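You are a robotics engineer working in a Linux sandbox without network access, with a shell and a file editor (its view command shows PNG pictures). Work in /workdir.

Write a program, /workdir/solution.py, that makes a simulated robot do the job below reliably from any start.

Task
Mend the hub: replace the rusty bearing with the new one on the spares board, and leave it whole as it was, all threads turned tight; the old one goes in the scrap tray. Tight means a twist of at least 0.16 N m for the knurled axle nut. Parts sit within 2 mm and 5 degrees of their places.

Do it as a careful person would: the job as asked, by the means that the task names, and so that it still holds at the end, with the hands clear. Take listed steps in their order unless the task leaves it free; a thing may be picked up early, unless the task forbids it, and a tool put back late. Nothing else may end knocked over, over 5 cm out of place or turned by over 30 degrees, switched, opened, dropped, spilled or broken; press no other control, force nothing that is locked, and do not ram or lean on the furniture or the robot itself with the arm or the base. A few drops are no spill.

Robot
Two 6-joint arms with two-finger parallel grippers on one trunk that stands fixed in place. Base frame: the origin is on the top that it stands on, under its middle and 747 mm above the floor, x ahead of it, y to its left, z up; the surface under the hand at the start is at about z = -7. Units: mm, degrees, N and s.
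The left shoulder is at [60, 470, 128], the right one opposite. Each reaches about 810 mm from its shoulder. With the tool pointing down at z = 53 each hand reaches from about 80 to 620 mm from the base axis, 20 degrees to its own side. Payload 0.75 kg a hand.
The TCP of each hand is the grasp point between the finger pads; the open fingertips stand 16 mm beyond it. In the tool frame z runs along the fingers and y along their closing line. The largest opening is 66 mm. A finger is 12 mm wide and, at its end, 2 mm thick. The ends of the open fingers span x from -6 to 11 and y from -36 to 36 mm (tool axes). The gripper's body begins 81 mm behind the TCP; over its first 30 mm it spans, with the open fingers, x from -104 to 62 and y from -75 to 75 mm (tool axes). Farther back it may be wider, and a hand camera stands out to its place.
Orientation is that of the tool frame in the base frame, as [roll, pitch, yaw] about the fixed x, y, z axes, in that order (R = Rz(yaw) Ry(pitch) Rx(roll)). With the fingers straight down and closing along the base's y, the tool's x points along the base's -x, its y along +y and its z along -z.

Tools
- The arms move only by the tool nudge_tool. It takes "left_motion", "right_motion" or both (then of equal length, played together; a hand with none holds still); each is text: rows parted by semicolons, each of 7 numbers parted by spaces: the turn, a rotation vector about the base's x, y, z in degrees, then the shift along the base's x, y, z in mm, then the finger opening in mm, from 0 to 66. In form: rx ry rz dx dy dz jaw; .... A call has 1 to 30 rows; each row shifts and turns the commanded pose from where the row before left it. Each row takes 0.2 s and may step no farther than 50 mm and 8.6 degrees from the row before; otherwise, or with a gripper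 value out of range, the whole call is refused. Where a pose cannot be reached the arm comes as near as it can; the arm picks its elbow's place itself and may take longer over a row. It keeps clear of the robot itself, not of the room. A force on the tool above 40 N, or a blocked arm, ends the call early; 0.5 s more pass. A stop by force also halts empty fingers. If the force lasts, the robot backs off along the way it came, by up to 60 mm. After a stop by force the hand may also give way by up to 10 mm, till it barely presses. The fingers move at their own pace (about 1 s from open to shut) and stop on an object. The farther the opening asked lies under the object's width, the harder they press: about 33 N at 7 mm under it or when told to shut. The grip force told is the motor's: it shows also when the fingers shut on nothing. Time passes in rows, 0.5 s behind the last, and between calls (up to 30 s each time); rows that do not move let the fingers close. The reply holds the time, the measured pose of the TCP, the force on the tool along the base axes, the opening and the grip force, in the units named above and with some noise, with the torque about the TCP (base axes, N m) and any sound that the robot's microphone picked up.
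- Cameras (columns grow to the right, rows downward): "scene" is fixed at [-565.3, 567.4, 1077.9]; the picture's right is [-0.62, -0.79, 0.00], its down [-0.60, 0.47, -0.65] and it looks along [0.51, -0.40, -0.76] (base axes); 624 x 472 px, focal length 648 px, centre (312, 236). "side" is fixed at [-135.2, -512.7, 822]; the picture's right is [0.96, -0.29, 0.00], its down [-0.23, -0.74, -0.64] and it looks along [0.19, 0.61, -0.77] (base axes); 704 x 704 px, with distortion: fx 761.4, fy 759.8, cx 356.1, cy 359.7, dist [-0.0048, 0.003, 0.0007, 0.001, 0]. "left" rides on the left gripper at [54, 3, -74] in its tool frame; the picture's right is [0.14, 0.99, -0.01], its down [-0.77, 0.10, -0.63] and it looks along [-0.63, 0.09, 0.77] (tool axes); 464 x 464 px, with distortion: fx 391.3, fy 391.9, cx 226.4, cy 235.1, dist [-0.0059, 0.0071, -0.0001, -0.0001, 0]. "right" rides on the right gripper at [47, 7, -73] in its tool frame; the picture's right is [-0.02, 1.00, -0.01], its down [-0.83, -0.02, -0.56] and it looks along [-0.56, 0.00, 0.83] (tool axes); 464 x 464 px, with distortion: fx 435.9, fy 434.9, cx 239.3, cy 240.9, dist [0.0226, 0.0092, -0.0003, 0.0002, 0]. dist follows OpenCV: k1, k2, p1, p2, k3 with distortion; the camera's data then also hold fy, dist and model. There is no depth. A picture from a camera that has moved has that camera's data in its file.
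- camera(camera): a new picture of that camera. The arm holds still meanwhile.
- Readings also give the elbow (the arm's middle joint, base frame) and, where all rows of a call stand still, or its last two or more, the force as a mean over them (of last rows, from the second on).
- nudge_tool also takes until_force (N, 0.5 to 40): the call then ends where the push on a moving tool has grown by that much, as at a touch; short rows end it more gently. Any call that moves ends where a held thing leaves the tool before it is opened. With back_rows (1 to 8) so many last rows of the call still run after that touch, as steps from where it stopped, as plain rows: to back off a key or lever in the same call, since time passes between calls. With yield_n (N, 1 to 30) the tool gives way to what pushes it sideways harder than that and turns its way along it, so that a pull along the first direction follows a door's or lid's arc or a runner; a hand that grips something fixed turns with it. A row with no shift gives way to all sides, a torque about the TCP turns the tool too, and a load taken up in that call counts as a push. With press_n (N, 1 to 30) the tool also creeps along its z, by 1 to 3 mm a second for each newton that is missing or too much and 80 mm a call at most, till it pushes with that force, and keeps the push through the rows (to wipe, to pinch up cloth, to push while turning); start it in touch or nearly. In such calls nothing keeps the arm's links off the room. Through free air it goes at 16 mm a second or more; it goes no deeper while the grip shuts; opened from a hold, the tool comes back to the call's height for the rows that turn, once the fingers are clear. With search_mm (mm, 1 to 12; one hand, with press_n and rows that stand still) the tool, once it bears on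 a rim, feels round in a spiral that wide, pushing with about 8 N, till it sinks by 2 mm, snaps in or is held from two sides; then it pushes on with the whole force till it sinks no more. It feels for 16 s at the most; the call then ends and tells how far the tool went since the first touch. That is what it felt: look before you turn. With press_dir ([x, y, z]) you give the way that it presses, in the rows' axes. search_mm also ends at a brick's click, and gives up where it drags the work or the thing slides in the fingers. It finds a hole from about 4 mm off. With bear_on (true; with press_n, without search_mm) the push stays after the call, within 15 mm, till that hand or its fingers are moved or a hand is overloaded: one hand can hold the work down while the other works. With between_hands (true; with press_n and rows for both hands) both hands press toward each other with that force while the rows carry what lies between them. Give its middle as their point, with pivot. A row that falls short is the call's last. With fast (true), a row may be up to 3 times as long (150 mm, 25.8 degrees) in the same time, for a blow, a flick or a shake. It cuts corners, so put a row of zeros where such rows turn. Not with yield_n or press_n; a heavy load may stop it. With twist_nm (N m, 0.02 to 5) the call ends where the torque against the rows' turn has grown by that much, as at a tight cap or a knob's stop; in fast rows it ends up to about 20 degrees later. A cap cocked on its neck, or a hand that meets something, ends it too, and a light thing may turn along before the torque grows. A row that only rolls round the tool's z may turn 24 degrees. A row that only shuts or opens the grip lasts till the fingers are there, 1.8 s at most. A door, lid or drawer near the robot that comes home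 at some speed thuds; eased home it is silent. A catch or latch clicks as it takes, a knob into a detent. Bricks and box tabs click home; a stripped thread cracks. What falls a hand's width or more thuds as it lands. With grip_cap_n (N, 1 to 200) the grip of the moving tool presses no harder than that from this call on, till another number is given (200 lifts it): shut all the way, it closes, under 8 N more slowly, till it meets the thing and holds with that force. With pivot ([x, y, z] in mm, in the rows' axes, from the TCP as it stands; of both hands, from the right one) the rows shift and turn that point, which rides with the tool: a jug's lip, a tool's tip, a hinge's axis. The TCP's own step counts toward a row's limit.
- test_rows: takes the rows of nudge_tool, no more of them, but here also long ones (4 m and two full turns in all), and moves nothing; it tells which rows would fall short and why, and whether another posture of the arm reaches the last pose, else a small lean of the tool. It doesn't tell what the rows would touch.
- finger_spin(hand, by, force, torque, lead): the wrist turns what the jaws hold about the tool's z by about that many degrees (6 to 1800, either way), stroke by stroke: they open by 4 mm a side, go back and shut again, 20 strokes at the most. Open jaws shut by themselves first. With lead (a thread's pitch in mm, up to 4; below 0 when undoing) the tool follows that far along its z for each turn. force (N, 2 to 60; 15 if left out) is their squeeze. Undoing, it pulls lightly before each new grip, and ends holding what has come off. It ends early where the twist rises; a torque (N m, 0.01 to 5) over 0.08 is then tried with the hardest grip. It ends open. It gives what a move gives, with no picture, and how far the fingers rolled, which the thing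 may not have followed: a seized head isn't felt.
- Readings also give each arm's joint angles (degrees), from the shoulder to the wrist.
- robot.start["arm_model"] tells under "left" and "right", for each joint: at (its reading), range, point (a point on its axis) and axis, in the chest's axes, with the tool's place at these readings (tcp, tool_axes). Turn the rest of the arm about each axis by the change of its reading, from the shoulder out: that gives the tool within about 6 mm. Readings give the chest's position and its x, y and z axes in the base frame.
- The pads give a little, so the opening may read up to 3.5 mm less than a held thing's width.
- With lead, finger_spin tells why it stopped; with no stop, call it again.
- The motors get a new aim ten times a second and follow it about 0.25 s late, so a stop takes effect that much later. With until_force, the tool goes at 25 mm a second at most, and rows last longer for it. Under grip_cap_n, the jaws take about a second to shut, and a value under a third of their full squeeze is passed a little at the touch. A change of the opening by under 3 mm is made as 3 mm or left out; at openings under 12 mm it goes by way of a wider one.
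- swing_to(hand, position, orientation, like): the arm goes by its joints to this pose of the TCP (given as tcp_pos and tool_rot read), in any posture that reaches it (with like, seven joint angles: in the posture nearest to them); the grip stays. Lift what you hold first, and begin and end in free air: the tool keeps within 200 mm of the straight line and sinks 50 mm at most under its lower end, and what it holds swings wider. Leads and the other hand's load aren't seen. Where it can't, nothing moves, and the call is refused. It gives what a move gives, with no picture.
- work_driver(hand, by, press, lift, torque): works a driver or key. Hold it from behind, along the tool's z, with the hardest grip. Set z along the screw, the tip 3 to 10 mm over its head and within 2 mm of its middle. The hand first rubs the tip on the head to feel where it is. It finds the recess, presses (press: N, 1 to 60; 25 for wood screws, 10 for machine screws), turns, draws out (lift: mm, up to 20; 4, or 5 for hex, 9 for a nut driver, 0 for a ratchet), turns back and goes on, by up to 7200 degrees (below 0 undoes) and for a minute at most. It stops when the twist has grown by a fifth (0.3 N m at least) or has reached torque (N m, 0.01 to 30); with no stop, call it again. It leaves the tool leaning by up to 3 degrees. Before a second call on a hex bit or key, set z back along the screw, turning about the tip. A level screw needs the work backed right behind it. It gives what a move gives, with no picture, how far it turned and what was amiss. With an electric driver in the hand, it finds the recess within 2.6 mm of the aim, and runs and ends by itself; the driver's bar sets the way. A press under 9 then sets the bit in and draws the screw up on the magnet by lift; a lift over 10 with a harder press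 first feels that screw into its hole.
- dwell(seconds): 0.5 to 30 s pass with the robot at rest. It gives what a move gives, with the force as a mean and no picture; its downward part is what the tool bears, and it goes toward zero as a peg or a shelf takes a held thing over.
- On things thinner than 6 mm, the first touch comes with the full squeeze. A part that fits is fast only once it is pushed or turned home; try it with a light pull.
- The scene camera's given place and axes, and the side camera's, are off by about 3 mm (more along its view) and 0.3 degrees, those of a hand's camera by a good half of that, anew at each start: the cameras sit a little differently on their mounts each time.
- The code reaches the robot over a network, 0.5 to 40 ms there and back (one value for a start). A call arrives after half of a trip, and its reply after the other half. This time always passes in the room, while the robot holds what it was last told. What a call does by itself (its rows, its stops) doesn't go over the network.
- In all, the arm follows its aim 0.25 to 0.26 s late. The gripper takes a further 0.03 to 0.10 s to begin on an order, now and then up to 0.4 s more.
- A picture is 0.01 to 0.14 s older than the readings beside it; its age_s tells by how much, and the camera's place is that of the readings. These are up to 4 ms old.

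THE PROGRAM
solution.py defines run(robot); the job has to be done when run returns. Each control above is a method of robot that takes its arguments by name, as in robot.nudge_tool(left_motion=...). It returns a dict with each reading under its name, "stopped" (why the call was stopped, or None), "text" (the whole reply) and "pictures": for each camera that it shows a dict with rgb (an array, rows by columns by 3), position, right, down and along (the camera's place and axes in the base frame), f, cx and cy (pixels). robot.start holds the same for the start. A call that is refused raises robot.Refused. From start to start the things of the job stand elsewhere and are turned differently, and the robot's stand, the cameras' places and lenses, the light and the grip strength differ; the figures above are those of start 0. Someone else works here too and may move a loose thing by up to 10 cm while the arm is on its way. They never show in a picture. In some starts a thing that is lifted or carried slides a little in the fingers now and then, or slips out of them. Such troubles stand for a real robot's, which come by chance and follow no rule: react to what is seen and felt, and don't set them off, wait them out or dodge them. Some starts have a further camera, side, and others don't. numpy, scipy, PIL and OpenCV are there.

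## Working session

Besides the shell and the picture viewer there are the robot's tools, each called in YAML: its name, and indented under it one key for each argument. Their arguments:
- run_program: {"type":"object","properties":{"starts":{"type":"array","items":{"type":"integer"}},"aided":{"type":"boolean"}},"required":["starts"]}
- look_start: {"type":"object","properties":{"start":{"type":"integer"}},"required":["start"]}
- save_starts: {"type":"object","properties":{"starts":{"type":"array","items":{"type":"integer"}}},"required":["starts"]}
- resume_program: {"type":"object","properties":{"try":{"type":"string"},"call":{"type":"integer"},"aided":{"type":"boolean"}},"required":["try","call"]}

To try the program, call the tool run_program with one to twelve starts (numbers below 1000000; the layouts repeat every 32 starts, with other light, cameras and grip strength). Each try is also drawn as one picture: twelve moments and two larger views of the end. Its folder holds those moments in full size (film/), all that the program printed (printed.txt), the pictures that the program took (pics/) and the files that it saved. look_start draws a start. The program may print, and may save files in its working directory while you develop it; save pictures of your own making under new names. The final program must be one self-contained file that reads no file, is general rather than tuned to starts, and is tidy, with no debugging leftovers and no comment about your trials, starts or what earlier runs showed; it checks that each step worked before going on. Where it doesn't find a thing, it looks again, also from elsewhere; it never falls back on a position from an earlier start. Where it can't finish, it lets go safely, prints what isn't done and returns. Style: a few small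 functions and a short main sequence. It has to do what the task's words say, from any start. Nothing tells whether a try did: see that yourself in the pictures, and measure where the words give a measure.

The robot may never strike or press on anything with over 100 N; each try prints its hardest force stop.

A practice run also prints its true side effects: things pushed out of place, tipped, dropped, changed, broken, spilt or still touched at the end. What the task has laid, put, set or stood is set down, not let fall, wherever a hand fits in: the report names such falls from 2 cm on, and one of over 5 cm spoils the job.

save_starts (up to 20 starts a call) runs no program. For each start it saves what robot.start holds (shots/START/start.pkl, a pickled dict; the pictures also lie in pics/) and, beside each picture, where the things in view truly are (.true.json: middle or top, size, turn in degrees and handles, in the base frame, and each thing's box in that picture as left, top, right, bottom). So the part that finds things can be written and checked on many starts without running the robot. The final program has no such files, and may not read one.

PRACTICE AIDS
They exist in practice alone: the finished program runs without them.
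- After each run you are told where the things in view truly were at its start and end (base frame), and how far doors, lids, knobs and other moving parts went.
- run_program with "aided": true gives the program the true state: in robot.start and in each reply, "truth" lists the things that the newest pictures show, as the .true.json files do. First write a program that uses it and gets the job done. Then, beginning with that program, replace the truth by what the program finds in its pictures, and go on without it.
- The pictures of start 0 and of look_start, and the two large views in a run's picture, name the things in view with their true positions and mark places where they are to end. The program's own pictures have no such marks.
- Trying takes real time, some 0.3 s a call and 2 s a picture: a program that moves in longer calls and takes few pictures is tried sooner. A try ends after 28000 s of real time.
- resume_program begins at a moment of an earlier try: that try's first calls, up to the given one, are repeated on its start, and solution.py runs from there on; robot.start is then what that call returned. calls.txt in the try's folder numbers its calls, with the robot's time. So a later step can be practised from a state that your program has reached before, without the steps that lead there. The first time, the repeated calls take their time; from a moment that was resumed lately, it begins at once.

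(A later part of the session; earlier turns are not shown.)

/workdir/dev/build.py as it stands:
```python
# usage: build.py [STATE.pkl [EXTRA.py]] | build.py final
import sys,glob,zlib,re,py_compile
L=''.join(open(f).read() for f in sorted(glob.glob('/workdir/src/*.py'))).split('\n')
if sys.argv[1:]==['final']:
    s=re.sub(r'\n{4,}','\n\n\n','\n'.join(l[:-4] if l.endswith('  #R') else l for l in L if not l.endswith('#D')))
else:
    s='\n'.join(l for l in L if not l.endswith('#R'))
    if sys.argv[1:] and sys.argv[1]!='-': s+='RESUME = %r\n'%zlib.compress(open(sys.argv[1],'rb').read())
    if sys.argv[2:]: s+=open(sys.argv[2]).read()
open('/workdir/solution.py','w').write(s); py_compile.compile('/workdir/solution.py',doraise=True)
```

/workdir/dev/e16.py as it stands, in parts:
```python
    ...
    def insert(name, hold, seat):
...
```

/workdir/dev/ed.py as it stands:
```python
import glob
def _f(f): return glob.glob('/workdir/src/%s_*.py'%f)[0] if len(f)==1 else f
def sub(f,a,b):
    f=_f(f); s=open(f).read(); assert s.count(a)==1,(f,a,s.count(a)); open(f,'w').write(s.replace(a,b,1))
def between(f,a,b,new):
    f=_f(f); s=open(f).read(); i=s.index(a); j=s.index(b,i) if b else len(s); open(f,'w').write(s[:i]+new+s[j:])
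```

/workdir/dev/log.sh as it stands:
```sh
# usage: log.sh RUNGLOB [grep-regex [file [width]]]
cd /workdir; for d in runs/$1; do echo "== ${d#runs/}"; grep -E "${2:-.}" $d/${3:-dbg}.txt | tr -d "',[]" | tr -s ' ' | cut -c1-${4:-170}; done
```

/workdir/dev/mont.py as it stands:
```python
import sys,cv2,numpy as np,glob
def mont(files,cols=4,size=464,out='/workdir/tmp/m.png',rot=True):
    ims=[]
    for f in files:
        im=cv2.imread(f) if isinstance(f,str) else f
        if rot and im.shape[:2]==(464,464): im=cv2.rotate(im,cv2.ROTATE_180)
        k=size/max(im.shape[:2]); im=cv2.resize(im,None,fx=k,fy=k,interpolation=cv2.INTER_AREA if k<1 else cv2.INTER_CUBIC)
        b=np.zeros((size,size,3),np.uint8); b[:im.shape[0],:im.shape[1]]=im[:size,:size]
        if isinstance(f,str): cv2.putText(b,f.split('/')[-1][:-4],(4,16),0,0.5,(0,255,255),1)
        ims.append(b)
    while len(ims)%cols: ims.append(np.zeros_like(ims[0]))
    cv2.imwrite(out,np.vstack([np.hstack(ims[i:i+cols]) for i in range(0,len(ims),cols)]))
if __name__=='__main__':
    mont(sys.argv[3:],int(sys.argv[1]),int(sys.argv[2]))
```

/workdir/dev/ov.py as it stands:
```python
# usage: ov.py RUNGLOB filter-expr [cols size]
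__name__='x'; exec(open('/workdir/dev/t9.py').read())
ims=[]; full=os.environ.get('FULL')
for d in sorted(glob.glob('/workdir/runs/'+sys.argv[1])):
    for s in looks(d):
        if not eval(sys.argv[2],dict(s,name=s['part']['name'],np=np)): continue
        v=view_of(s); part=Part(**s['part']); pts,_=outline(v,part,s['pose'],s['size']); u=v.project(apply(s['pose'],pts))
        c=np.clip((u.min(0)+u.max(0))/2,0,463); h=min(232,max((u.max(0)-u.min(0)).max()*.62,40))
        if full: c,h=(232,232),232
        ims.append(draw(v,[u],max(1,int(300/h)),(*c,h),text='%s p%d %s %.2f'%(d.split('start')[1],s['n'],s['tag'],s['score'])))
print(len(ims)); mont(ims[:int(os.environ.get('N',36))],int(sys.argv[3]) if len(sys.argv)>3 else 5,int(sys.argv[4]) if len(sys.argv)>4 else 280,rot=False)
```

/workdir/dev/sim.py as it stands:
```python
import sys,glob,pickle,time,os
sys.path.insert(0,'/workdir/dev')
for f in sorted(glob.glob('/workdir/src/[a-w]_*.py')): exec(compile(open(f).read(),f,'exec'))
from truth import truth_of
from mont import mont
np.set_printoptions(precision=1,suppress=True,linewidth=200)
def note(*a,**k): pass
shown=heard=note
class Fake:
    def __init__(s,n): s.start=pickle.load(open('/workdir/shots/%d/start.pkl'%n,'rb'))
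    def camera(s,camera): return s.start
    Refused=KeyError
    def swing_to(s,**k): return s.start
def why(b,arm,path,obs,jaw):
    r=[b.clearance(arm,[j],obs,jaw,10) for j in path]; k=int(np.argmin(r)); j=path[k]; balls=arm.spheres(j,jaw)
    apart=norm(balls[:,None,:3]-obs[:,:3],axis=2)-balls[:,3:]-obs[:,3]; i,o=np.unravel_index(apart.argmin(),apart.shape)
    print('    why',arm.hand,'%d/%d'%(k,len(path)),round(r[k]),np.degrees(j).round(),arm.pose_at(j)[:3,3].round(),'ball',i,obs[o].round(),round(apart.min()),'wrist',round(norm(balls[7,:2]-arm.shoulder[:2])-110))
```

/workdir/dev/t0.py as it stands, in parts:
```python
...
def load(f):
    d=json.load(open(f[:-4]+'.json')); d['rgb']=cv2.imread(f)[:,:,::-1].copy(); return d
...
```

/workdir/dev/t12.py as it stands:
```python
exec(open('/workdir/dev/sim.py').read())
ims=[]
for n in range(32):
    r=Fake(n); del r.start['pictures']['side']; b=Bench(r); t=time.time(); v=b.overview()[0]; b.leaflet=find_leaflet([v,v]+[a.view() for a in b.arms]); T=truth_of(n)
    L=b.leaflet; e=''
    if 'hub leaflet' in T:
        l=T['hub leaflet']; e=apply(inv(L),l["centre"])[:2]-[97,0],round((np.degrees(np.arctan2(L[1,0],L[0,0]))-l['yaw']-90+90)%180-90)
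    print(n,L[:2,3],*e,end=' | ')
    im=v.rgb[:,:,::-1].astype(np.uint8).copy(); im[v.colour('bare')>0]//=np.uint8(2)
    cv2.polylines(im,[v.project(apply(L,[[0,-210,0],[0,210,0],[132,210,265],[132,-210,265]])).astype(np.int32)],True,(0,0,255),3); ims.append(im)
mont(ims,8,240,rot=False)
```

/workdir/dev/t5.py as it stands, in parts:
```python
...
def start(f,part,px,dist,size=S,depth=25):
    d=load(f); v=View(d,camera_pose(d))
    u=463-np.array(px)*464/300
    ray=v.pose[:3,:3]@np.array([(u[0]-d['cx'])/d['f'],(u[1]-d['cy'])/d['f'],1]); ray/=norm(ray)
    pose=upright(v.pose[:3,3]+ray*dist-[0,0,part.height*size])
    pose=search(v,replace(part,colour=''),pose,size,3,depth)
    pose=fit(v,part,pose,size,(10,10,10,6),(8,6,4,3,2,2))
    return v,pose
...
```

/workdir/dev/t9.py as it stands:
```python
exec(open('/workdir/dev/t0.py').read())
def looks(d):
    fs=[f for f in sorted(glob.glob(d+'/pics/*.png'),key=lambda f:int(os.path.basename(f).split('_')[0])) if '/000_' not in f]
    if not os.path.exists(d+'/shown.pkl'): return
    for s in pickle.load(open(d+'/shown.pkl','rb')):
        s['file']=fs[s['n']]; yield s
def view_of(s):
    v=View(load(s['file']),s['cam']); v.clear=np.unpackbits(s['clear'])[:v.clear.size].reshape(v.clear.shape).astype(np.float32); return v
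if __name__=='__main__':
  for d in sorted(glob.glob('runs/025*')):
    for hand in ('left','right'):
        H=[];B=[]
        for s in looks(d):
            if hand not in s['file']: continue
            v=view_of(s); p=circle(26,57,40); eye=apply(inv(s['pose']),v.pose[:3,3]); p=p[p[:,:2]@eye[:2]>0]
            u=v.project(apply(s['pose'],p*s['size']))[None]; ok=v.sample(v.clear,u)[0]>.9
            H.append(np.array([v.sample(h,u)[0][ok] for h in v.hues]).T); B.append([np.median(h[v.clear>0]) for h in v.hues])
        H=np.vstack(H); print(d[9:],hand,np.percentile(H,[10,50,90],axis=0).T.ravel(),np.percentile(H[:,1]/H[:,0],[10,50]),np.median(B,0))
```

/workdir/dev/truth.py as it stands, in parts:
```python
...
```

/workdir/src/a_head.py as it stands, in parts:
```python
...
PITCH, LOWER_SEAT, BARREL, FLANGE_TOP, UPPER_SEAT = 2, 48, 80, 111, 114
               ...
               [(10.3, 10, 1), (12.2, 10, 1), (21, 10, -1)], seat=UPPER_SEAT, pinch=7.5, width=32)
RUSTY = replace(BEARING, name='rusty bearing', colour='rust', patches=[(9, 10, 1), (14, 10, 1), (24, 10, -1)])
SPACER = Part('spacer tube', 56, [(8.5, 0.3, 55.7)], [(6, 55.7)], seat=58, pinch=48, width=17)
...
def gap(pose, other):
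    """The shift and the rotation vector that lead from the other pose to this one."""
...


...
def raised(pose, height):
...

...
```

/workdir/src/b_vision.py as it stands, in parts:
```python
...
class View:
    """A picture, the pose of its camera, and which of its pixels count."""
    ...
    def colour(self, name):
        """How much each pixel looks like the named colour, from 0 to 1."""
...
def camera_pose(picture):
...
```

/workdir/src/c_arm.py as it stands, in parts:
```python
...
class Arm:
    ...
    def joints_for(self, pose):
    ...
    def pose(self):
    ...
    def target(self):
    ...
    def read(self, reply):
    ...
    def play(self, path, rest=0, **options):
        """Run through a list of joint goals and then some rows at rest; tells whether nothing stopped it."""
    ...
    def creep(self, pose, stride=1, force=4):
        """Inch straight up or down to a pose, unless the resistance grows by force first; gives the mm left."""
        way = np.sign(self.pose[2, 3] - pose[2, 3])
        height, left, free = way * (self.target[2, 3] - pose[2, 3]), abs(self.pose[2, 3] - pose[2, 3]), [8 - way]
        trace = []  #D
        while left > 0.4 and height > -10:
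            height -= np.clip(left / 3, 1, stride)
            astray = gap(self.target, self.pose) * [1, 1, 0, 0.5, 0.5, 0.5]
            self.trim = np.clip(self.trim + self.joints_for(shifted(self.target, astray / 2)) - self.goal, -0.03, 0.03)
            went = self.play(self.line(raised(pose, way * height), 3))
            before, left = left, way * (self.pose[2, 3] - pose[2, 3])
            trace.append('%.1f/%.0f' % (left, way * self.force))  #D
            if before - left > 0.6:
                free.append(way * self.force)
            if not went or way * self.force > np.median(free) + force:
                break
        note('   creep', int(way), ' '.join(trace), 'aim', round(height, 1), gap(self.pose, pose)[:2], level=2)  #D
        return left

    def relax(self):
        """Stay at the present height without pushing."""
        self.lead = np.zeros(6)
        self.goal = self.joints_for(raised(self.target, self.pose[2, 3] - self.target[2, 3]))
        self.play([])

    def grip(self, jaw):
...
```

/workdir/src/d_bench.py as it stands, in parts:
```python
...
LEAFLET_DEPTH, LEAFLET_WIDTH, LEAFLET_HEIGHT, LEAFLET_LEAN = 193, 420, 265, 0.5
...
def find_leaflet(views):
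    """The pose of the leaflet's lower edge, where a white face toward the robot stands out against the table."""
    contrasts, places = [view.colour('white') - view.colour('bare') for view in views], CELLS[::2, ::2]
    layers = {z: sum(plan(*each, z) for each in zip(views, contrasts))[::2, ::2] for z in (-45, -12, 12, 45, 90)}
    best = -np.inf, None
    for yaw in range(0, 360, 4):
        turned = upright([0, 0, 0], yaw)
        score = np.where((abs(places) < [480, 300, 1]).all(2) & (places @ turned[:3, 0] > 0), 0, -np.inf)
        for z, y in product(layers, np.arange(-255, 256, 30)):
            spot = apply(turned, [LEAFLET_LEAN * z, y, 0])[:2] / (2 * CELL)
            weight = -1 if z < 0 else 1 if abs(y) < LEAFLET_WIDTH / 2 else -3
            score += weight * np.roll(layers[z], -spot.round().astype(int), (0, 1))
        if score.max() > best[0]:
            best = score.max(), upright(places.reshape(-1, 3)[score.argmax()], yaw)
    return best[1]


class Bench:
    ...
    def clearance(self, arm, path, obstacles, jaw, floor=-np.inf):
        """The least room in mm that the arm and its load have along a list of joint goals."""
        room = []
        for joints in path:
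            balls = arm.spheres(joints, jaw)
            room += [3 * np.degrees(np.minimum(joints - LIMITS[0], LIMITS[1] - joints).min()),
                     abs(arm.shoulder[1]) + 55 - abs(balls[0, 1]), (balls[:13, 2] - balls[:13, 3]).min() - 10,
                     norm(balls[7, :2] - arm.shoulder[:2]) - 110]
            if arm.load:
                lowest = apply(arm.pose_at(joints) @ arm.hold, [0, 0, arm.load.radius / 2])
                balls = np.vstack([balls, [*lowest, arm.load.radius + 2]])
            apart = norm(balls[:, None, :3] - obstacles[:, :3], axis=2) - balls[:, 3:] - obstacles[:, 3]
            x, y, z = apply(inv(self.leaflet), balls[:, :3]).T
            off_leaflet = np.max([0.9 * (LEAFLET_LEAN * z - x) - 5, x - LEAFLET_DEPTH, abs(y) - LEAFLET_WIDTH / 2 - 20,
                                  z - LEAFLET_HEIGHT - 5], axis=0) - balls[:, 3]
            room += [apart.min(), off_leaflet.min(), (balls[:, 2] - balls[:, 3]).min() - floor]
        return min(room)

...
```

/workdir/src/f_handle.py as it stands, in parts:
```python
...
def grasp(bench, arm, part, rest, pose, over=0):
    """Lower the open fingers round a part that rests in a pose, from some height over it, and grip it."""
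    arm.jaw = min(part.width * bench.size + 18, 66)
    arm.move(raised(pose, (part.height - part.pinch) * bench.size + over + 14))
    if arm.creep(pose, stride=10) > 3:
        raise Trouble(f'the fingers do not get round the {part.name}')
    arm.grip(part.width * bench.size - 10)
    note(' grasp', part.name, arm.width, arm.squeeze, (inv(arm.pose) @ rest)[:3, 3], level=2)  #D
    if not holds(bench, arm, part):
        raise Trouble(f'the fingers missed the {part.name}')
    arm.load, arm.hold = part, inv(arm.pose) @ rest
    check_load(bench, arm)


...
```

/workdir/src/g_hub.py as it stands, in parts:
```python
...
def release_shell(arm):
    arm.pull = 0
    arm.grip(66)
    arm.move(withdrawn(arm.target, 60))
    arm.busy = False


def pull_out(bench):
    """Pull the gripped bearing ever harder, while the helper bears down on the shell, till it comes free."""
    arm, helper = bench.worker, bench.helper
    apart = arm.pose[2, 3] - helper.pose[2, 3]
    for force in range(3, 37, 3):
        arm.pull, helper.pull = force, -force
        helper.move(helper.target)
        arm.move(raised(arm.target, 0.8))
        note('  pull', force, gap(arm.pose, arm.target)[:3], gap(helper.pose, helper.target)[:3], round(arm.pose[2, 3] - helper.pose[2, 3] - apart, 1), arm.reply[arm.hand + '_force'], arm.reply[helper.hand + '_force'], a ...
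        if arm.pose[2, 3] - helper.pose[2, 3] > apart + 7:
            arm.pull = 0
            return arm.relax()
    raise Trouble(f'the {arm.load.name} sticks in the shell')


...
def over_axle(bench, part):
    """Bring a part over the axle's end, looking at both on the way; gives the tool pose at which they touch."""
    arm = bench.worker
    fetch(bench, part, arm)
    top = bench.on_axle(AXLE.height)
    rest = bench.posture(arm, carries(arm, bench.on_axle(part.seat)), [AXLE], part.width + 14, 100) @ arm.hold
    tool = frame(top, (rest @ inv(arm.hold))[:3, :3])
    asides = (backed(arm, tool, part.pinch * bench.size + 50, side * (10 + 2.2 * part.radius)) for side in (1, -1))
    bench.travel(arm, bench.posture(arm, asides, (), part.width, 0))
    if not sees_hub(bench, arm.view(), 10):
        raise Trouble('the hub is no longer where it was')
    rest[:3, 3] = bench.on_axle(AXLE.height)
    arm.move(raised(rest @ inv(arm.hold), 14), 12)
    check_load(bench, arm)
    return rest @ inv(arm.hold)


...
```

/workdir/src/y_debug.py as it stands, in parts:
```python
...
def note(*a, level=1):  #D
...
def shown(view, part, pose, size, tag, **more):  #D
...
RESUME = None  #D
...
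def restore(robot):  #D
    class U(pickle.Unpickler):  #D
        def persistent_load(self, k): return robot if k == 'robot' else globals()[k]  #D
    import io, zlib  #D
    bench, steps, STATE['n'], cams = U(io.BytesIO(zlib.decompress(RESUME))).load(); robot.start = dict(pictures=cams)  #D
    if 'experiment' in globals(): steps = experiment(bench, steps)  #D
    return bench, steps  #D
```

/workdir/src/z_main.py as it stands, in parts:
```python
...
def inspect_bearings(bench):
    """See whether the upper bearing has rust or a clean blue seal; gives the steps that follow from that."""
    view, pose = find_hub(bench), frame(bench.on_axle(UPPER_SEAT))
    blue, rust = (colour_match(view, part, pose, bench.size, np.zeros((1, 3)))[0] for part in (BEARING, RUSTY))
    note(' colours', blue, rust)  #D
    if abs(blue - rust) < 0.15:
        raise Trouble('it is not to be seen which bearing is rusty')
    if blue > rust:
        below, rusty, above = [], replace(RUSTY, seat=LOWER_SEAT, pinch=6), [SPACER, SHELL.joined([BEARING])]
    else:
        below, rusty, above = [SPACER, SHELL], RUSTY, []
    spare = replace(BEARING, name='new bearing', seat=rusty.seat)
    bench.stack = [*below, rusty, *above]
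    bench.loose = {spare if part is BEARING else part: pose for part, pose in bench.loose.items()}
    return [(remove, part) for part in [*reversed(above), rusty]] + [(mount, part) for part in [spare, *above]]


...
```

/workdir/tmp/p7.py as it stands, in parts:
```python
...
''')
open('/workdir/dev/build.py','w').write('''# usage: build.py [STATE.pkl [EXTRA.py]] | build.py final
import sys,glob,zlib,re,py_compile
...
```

```bash
cd /workdir && python3 - <<'E'
import pickle
for n in (0,2,6):
    last=None
    for s in pickle.load(open('runs/031_start%d/shown.pkl'%n,'rb')):
        for t in s['truth']:
            if t['name']=='scrap tray' and 'top' in t and (t['top']!=last or s['part']['name']=='rusty bearing'): print(s['n'],s['tag'],t['top'][:2],t['size'] if last is None else '',end='; '); last=t['top']
    print()
E
sed -n '/^418\//,/^442\//p' runs/031_start0/all.txt | cut -c1-220;  FULL=1 python3 dev/ov.py '031_start[026]' 'name=="rusty bearing" and tag in ("loose","hand") and n>47' 4 380
```

```text
8 cal [31.0, 247.0] [89.0, 103.0]; 43 hand [31.0, 247.0] ; 44 hand [31.0, 247.0] ; 45 loose [31.0, 247.0] ; 46 loose [31.0, 247.0] ; 47 hand [31.0, 247.0] ; 49 hand [31.0, 247.0] ; 50 loose [26.0, 248.0] ; 
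8 cal [88.0, 135.0] [89.0, 105.0]; 47 hand [88.0, 135.0] ; 51 hand [88.0, 135.0] ; 52 loose [95.0, 131.0] ; 
8 cal [118.0, 199.0] [87.0, 107.0]; 38 hand [118.0, 199.0] ; 39 axle [118.0, 199.0] ; 48 hand [118.0, 199.0] ; 49 hand [118.0, 199.0] ; 50 loose [118.0, 199.0] ; 51 loose [118.0, 199.0] ; 52 hand [118.0, 199.0] ; 54 hand [118.0, 199.0] ; 55 loose [115.0, 198.0] ; 
418/549   tray [ 40. 255.   0.] 52.0
418/549    travel left [ 33.7  244.38  60.74] [-98.  -5. 130.  -1.  53.   0.] room -17 ends -17 10
420/552   see hand rusty bearing [ 33.86 243.81  52.53] [0.1 0.3] 0.66 scores [0.66 0.58 0.48 0.48] slid [-0.31 -0.06  0.36  0.2  -0.52 -0.  ] free [-0.37 -0.07  0.42  0.25 -0.71 -0.  ] p49
429/562    creep 1 14.0/5 10.3/6 6.2/5 4.4/5 3.4/5 2.6/5 0.6/5 -0.8/6 aim -0.8 [ 0.38 -0.12]
437/570    creep 1 18.6/5 17.6/5 16.7/5 15.0/3 13.6/4 13.1/4 12.9/9 12.7/12 aim 11.2 [-0.35 -0.99]
437/570  set rusty bearing [ 33.8  243.29   3.73]
440/574    travel left [ -3.5  250.39  70.69] [-108.   -6.  128.   -1.   56.  -99.] room 9 ends 9 17
442/578   see loose rusty bearing [ 30.54 244.25   3.99] [-0.1 -0. ] 0.81 scores [0.81] p50
11
```

View /workdir/tmp/m.png

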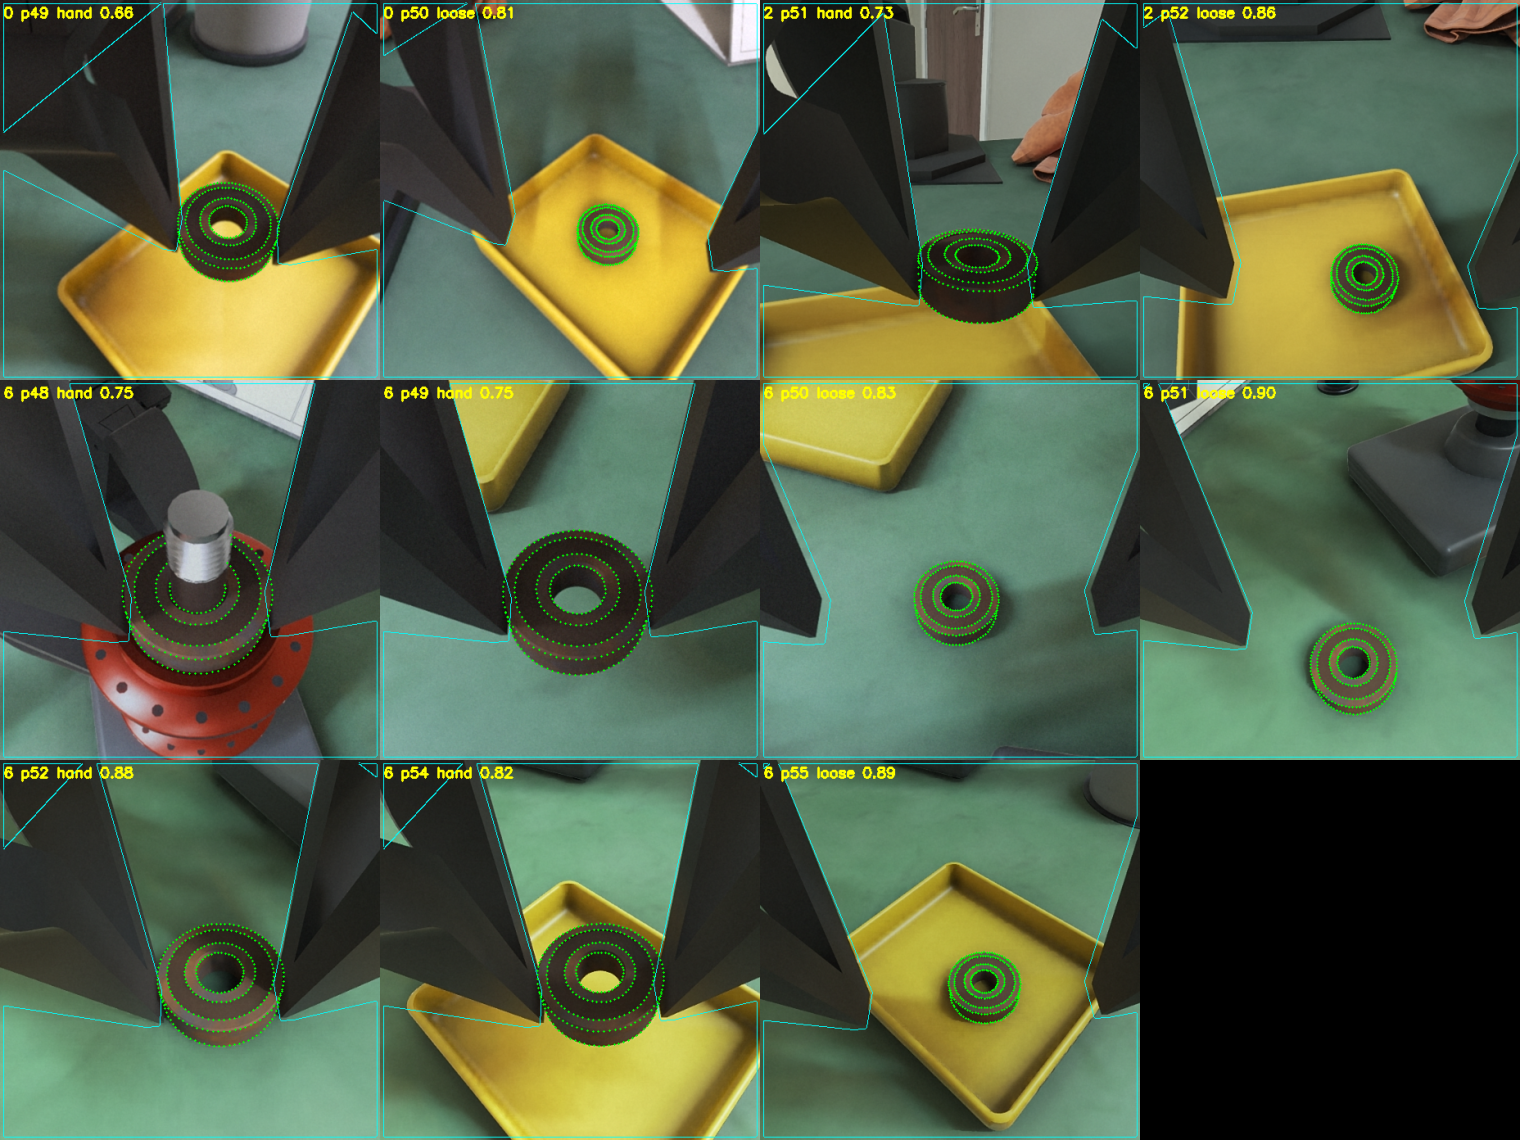

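```bash
cd /workdir && for s in 0 1 2; do grep -B1 "  grasp\|  set " runs/031_start$s/all.txt | grep -v '^--' | tr -d "',[]" | tr -s ' ' | sed 's/^[0-9/]* //' | paste - - | sed -E 's/creep 1 .*(( [-0-9.]+\/-?[0-9]+){5} aim)/\1/' | cut -c1-170; done
```

```text
 14.5/4 14.5/3 14.2/4 13.6/5 13.5/9 aim 15.6 0.88 1.72	set axle nut 100.89 -146.27 1.5 
creep 1 11.5/4 7.6/4 4.2/3 3.8/4 -0.1/3 aim 11.6 0. 0.32	grasp dust cap 19.5 32.6 1.03 0.24 5.67
 11.9/2 11.8/6 11.8/7 11.8/8 11.8/9 aim 13.7 0.09 0.64	set dust cap 204.08 -123.35 -0.23
 4.1/5 2.8/6 1.4/2 0.9/4 -0.2/5 aim 3.6 -0.3 -0.15	grasp hub shell 37.8 32.7 0.11 0.14 61.69
 14.3/2 13.9/4 13.1/3 12.4/4 12.4/8 aim 15.0 0.24 1.06	set hub shell -43.85 -162.6 0.39
 6.4/5 4.3/5 3.1/4 1.0/5 0.2/4 aim 3.7 -0.01 0.3 	grasp spacer tube 16.3 28.0 0.89 0.96 46.64
 16.0/5 15.0/4 14.3/4 14.2/7 14.2/13 aim 14.5 0.19 0.75	set spacer tube 164.07 -187.15 2.17
 5.1/6 3.3/6 1.9/6 0.7/6 0.1/4 aim 2.0 0.24 0.07	grasp rusty bearing 30.4 28.3 3.71 0.16 4.91
 11.9/5 12.0/4 12.1/5 12.1/4 12.0/7 aim 14.3 1.48 2.74	set rusty bearing 149.49 138.81 0. 
 7.7/6 4.9/5 3.5/4 2.0/6 1.9/12 aim 1.4 0.91 0.44	grasp rusty bearing 30.4 28.7 -0.29 3.52 7.6 
 15.0/3 13.6/4 13.1/4 12.9/9 12.7/12 aim 11.2 -0.35 -0.99	set rusty bearing 33.8 243.29 3.73
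 4.1/5 2.6/5 1.7/6 0.8/6 -0.8/6 aim 2.3 -0.05 0.74	grasp new bearing 30.4 29.4 1.66 -0.03 6.4 
 15.0/5 13.5/5 13.0/5 12.5/6 12.5/12 aim 11.4 -0.43 0.09	set new bearing 243.57 -219.9 0.52
 16.6/5 15.8/5 14.9/4 14.6/8 14.6/11 aim 16.9 0.42 0.1 	set axle nut 76.42 156.1 2.63
 7.4/4 6.2/4 4.1/6 0.7/4 0.4/4 aim 4.8 0.09 0.13	grasp dust cap 18.3 27.6 0.7 1.01 9.01
 12.2/5 10.7/4 9.6/4 9.4/6 8.8/10 aim 11.2 0.35 -0.58	set dust cap 328.37 195.41 -3.17
 7.3/5 4.7/5 3.0/6 1.7/5 -0.1/3 aim 5.0 -0.4 0.08	grasp rusty bearing 29.6 28.6 0.76 1.02 6.41
 15.6/3 13.7/3 12.3/4 12.1/6 11.9/8 aim 15.1 1.76 -2.16	set rusty bearing 193.99 254.75 2.94
 3.4/6 2.5/6 1.2/6 0.8/10 0.6/14 aim -1.0 0.35 -0.24	grasp new bearing 29.6 30.6 5.07 -1.36 6.24
 11.2/7 11.2/7 11.2/9 11.2/8 11.2/10 aim 6.2 0.27 0.99	set new bearing 168.28 -50.94 -0.83
 8.4/6 5.7/6 3.5/3 1.8/6 1.5/10 aim 0.1 -1.15 -0.96	grasp new bearing 29.3 28.6 2.86 -2.23 8.12
 11.6/5 11.3/7 11.5/7 11.4/9 11.5/12 aim 6.9 -0.39 1.56	set new bearing 167.62 -50.34 -0.52
creep 1 11.2/5 6.9/5 4.3/5 2.7/5 -0.7/3 aim 3.0 -0.45 1.63	grasp new bearing 29.3 27.6 -0.83 0.57 6.33
 15.4/4 13.7/5 13.1/4 12.3/2 12.2/9 aim 11.8 0.44 0.92	set new bearing -3.56 168.92 0.2 
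 16.7/6 15.7/4 15.1/7 15.2/8 15.1/10 aim 18.8 0.32 0.19	set axle nut 284.33 -79.79 3.06
 3.1/5 2.2/5 0.9/5 0.9/5 -1.0/6 aim 4.4 -0.92 0.99	grasp dust cap 18.2 28.7 1.86 0.13 6.64
 12.0/4 12.0/6 11.8/6 11.8/8 11.8/8 aim 16.5 -0.35 1.59	set dust cap 167.65 -22.38 -0.21
 2.8/6 2.3/7 1.7/5 0.8/5 -2.6/2 aim 4.3 -0.82 0.19	grasp hub shell 49.7 33.2 1.75 -0.01 55.34
 2.8/5 2.5/5 1.0/5 0.4/5 0.3/6 aim -0.7 0.39 0.41	grasp hub shell 35.4 29.3 0.65 0.25 58.99
 16.0/3 15.9/4 15.2/4 14.6/4 14.3/9 aim 13.6 1.09 -0.34	set hub shell 349.38 -308.28 2.34
 4.7/4 3.1/6 2.2/6 0.7/6 -0.7/4 aim -0.9 0.34 -0.19	grasp spacer tube 15.1 29.8 0.24 0.38 44.27
 17.4/5 15.8/4 15.2/4 15.1/8 15.1/11 aim 13.4 1.15 -0.13	set spacer tube 297.22 -199.91 3.08
 4.0/6 3.3/6 1.8/4 0.5/5 -0.2/6 aim -0.2 0.54 0.09	grasp rusty bearing 28.5 27.8 3.47 -0.33 4.33
 14.2/6 14.2/8 14.2/6 14.2/7 14.1/9 aim 3.5 0.05 1.64	set rusty bearing 98.73 138.69 5.05
 5.7/7 3.6/6 3.0/5 1.2/5 -0.2/6 aim -0.5 -0.22 0.03	grasp new bearing 28.1 28.2 -0.84 -0.28 6.11
 15.5/5 14.0/5 12.9/4 12.9/6 12.9/10 aim 11.5 -0.65 1.11	set new bearing -28.68 -170.86 0.92
```

```bash
cd /workdir && cat > tmp/t.py <<'E'
exec(open('/workdir/dev/sim.py').read()); import json
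def load(f):
    d=json.load(open(f[:-4]+'.json')); d['rgb']=cv2.imread(f)[:,:,::-1].copy(); return d
fs=[f for f in sorted(glob.glob('runs/031_start1/pics/*.png'),key=lambda f:int(os.path.basename(f).split('_')[0])) if '/000_' not in f][:8]
V=[View(load(f),raised(camera_pose(load(f)),4)) for f in fs]; ims=[]
for f,v in zip(fs,V):
    print(f[-14:],find_leaflet([v])[:2,3]); im=v.rgb[:,:,::-1].astype(np.uint8).copy(); im[v.colour('bare')>0]=(0,90,0); im[v.colour('white')>0]=(255,0,255); ims.append(im)
print(find_leaflet([V[k] for k in (0,1,4,5)])[:2,3]); mont(ims,4,380,rot=False)
E
python3 tmp/t.py
```

```text
/003_scene.png [ 300. -100.]
s/004_side.png [292. -92.]
s/005_left.png [252.  76.]
/006_right.png [ 308. -116.]
/010_scene.png [324. -84.]
s/011_side.png [292. -92.]
s/012_left.png [436. 244.]
/013_right.png [ 268. -220.]
[324. -84.]
```

View /workdir/tmp/m.png

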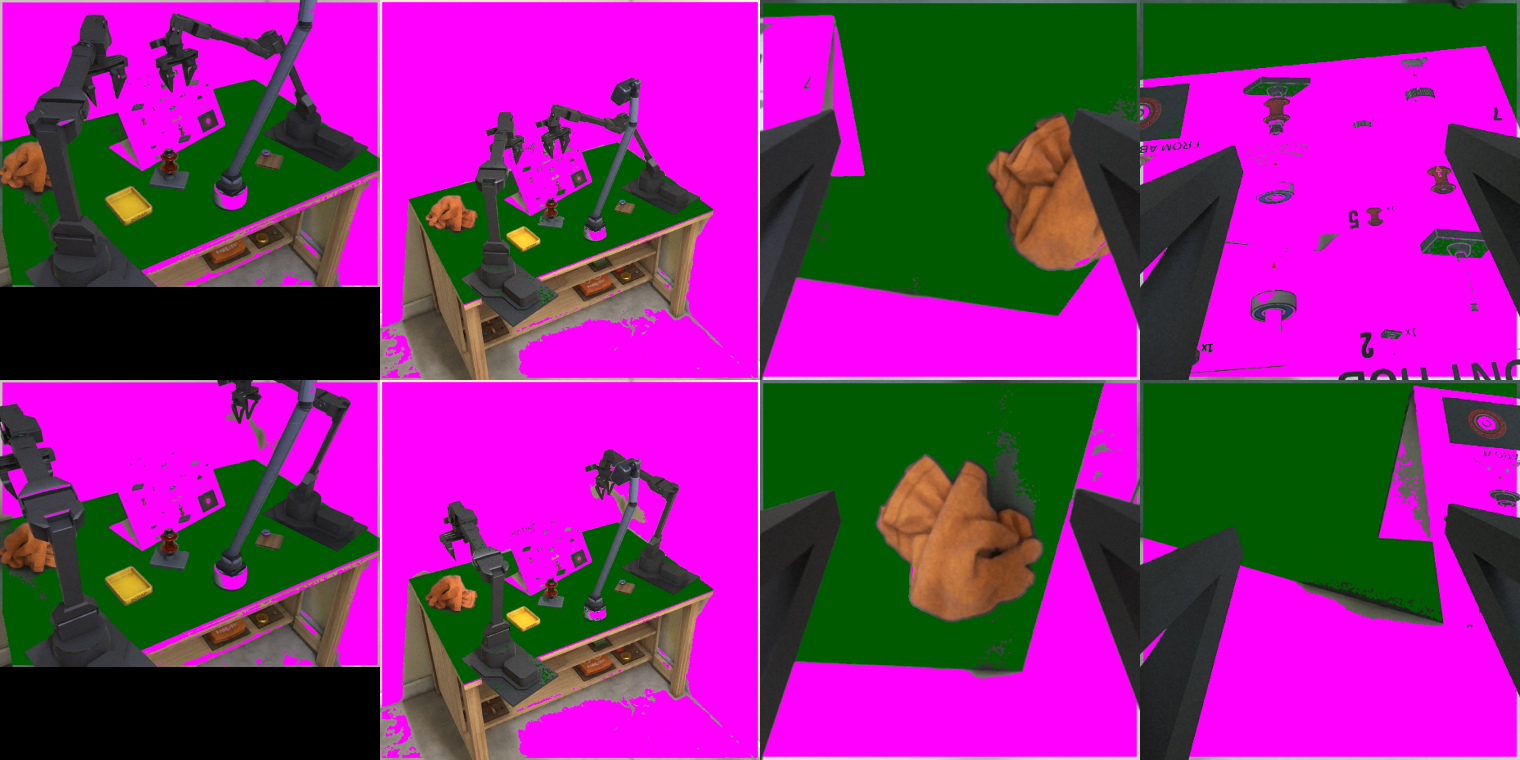

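```bash
cd /workdir && cat > tmp/p9.py <<'E'
import sys; sys.path.insert(0,'/workdir/dev')
from ed import *
sub('d',"for z in (-45, -12, 12, 45, 90)}","for z in (-40, -15, -4, 4, 30, 80)}")
sub('d',"np.arange(-255, 256, 30)","range(-252, 253, 12)")
sub('d',"0.9 * (LEAFLET_LEAN * z - x) - 5,","0.9 * (LEAFLET_LEAN * z - x) - 8,")
between('c','        """Stay at the present height without','        self.play([])','''        """Stay where the arm is without pushing."""
        self.goal = self.joints_for(raised(self.target, self.pose[2, 3] - self.target[2, 3]))
        self.trim, self.lead, self.pull = self.joints - self.goal, np.zeros(6), 0
''')
sub('c',"gap(self.pose, pose)[:2], level=2)","gap(self.pose, pose)[:2], 'trim', np.degrees(self.trim).round(1), level=2)")
sub('f',"    arm.jaw = min(part.width * bench.size + 18, 66)\n","    arm.jaw = part.width * bench.size + (7 if part in bench.stack else 18)\n")
sub('f',"    arm.grip(part.width * bench.size - 10)\n    note(' grasp', part.name, arm.width, arm.squeeze,","    arm.grip(0)\n    note(' grasp', part.name, arm.width, arm.squeeze, 'f', arm.force,")
sub('g',"side * (10 + 2.2 * part.radius))","side)")
sub('a',"(24, 10, -1)])","(24, 10, -1)], pinch=6.5)")
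sub('z',"replace(RUSTY, seat=LOWER_SEAT, pinch=6)","replace(RUSTY, seat=LOWER_SEAT)")
sub('g',"            arm.pull = 0\n            return arm.relax()","            return arm.relax()")
sub('g',"    arm.pull = 0\n    arm.grip(66)","    arm.grip(66)")
sub('y',"zlib.decompress(RESUME)","zlib.decompress(min(RESUME, key=lambda r: abs(r[0] - robot.start['time_s']))[1])")
sub('dev/build.py',"""    if sys.argv[1:] and sys.argv[1]!='-': s+='RESUME = %r\\n'%zlib.compress(open(sys.argv[1],'rb').read())
""","""    if sys.argv[1:] and sys.argv[1]!='-':
        R=[]
        for a in sys.argv[1].split(','):
            d,n=a.split(':'); d='/workdir/runs/'+d
            t=[float(l.split()[1]) for l in open(d+'/calls.txt') if l.split()[0]==n][0]
            R.append((t,zlib.compress(open(d+'/state%s.pkl'%n,'rb').read())))
        s+='RESUME = %r\\n'%R
""")
E
python3 tmp/p9.py; python3 dev/t12.py | tr '|' '\n' | awk 'NF>5' | tr -d '[]' | awk '{printf "%s:%s,%s,%s  ",$1,$4,$5,$6}'; python3 dev/build.py 031_start0:442
```

```text
0:-3.9,-1.7,0  1:-8.,5.,-1  3:0.,-10.,1  4:16.6,104.5,7  5:0.9,10.2,2  7:-3.5,-11.8,-1  10:-14.5,-6.,0  11:-2.4,2.4,-1  13:0.8,5.8,-1  14:-16.3,6.6,2  15:4.2,0.,1  16:-6.7,-6.4,-1  17:-2.,-9.4,2  18:-3.5,-4.5,2  20:1.8,1.6,1  21:-1.8,1.7,-3  22:-9.5,4.,-1  23:8.1,-16.4,2  26:0.1,1.8,0  27:-5.8,1.9,1  28:-0.9,-2.,0  29:-2.3,-11.9,0  30:8.5,5.4,-1  31:8.8,7.,1  
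```

resume_program:
  try: "031_start0"
  call: 442
  aided: true

```text
start 0: the program ran to its end; ended at 788 s after 176 calls; force stops 0; side effects: none; picture: runs/032_start0/film.png
truly, at the start (base frame, mm): axle stand middle [124.0, -10.0, 66.0], turned -114.0 degrees; bearing middle [26.0, -232.0, 6.0], turned -92.0 degrees; hub shell middle [124.0, -10.0, 78.0], turned -114.0 degrees; bearing middle [124.0, -10.0, 110.0], turned -114.0 degrees; dust cap middle [124.0, -10.0, 122.0], turned -114.0 degrees; knurled axle nut middle [124.0, -10.0, 138.0], turned 176.0 degrees; scrap tray top [31.0, 247.0, -4.0], turned 138.0 degrees; hub leaflet middle [358.0, -44.0, 125.0], turned -74.0 degrees; orange t-shirt middle [358.0, 458.0, 25.0], its own corners (two of the hem, then the upper outer ends) [[348.0, 544.0, -6.0], [362.0, 466.0, -6.0], [257.0, 415.0, -6.0], [435.0, 511.0, -6.0]], the middle of its top edge [325.0, 370.0, -5.0], 21% lying open; scrap tray middle [31.0, 247.0, 3.0], turned -42.0 degrees; spares board middle [49.0, -253.0, -3.0], turned -74.0 degrees
truly, at the end (base frame, mm): axle stand middle [120.0, -11.0, 66.0], turned -110.0 degrees; bearing middle [120.0, -11.0, 45.0], turned -107.0 degrees; spacer tube middle [120.0, -11.0, 78.0], turned -102.0 degrees; hub shell middle [-42.0, -162.0, 24.0], turned -85.0 degrees; bearing middle [-42.0, -162.0, 57.0], turned -85.0 degrees; dust cap middle [207.0, -118.0, -1.0], turned -123.0 degrees; knurled axle nut middle [99.0, -140.0, -2.0], turned -122.0 degrees; rusty bearing middle [31.0, 251.0, 1.0], turned -113.0 degrees; scrap tray top [26.0, 248.0, -4.0], turned 138.0 degrees; orange t-shirt middle [358.0, 458.0, 25.0], its own corners (two of the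 hem, then the upper outer ends) [[348.0, 544.0, -6.0], [362.0, 466.0, -6.0], [257.0, 415.0, -6.0], [435.0, 511.0, -6.0]], the middle of its top edge [325.0, 370.0, -5.0], 21% lying open; hub leaflet middle [358.0, -44.0, 125.0], turned -74.0 degrees
Stopped because the hub is no longer where it was. Not done: mount hub shell, mount dust cap, mount axle nut.
```

```bash
cd /workdir; ls runs | tail -1; bash dev/log.sh '032*'
```

```text
032_start0
== 032_start0
442/0 STEP mount new bearing (axle st 120 -11 66 0) (bearing 26 -232 6 0) (bearing -46 -158 57 0) (rusty b 31 251 1 0)
468/616 enter new bearing 0 left -0.1 0.15 -0.17
488/639 slid new bearing left -0.5 high 4.6
493/646 mounted new bearing -1.2934955682381784 (axle st 120 -11 66 0) (bearing 120 -11 45 0) (bearing -46 -158 57 0) (rusty b 31 251 1 0)
493/646 STEP mount spacer tube (axle st 120 -11 66 0)
530/687 enter spacer tube 0 left -1.3 0.44 -0.16
547/707 slid spacer tube left 3.6 high 1.6
552/714 mounted spacer tube -1.8322418021190003 (axle st 120 -11 66 0) (spacer 120 -11 78 0)
552/714 STEP mount hub shell (axle st 120 -11 66 0) (hub she -46 -158 24 0)
570/738 TROUBLE the hub is no longer where it was | mount:1340 slide_on:1109 over_axle:1081
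574/741 STEP mount hub shell (axle st 120 -11 66 0) (hub she 66 -23 215 1)
576/743 TROUBLE the hub is no longer where it was | mount:1340 slide_on:1109 over_axle:1081
580/746 STEP mount hub shell (axle st 120 -11 66 0) (hub she 62 -23 220 0)
582/747 TROUBLE the hub is no longer where it was | mount:1340 slide_on:1109 over_axle:1081
586/750 STEP mount hub shell (axle st 120 -11 66 0) (hub she 62 -23 220 0)
588/752 TROUBLE the hub is no longer where it was | mount:1340 slide_on:1109 over_axle:1081
612/777 set hub shell -40.06 -167.17 0.33
618/788 END (axle st 120 -11 66 0) (bearing 120 -11 45 0) (spacer 120 -11 78 0) (hub she -42 -162 24 0) (bearing -42 -162 57 0) (dust ca 207 -118 -1 0) (knurled 99 -140 -
```

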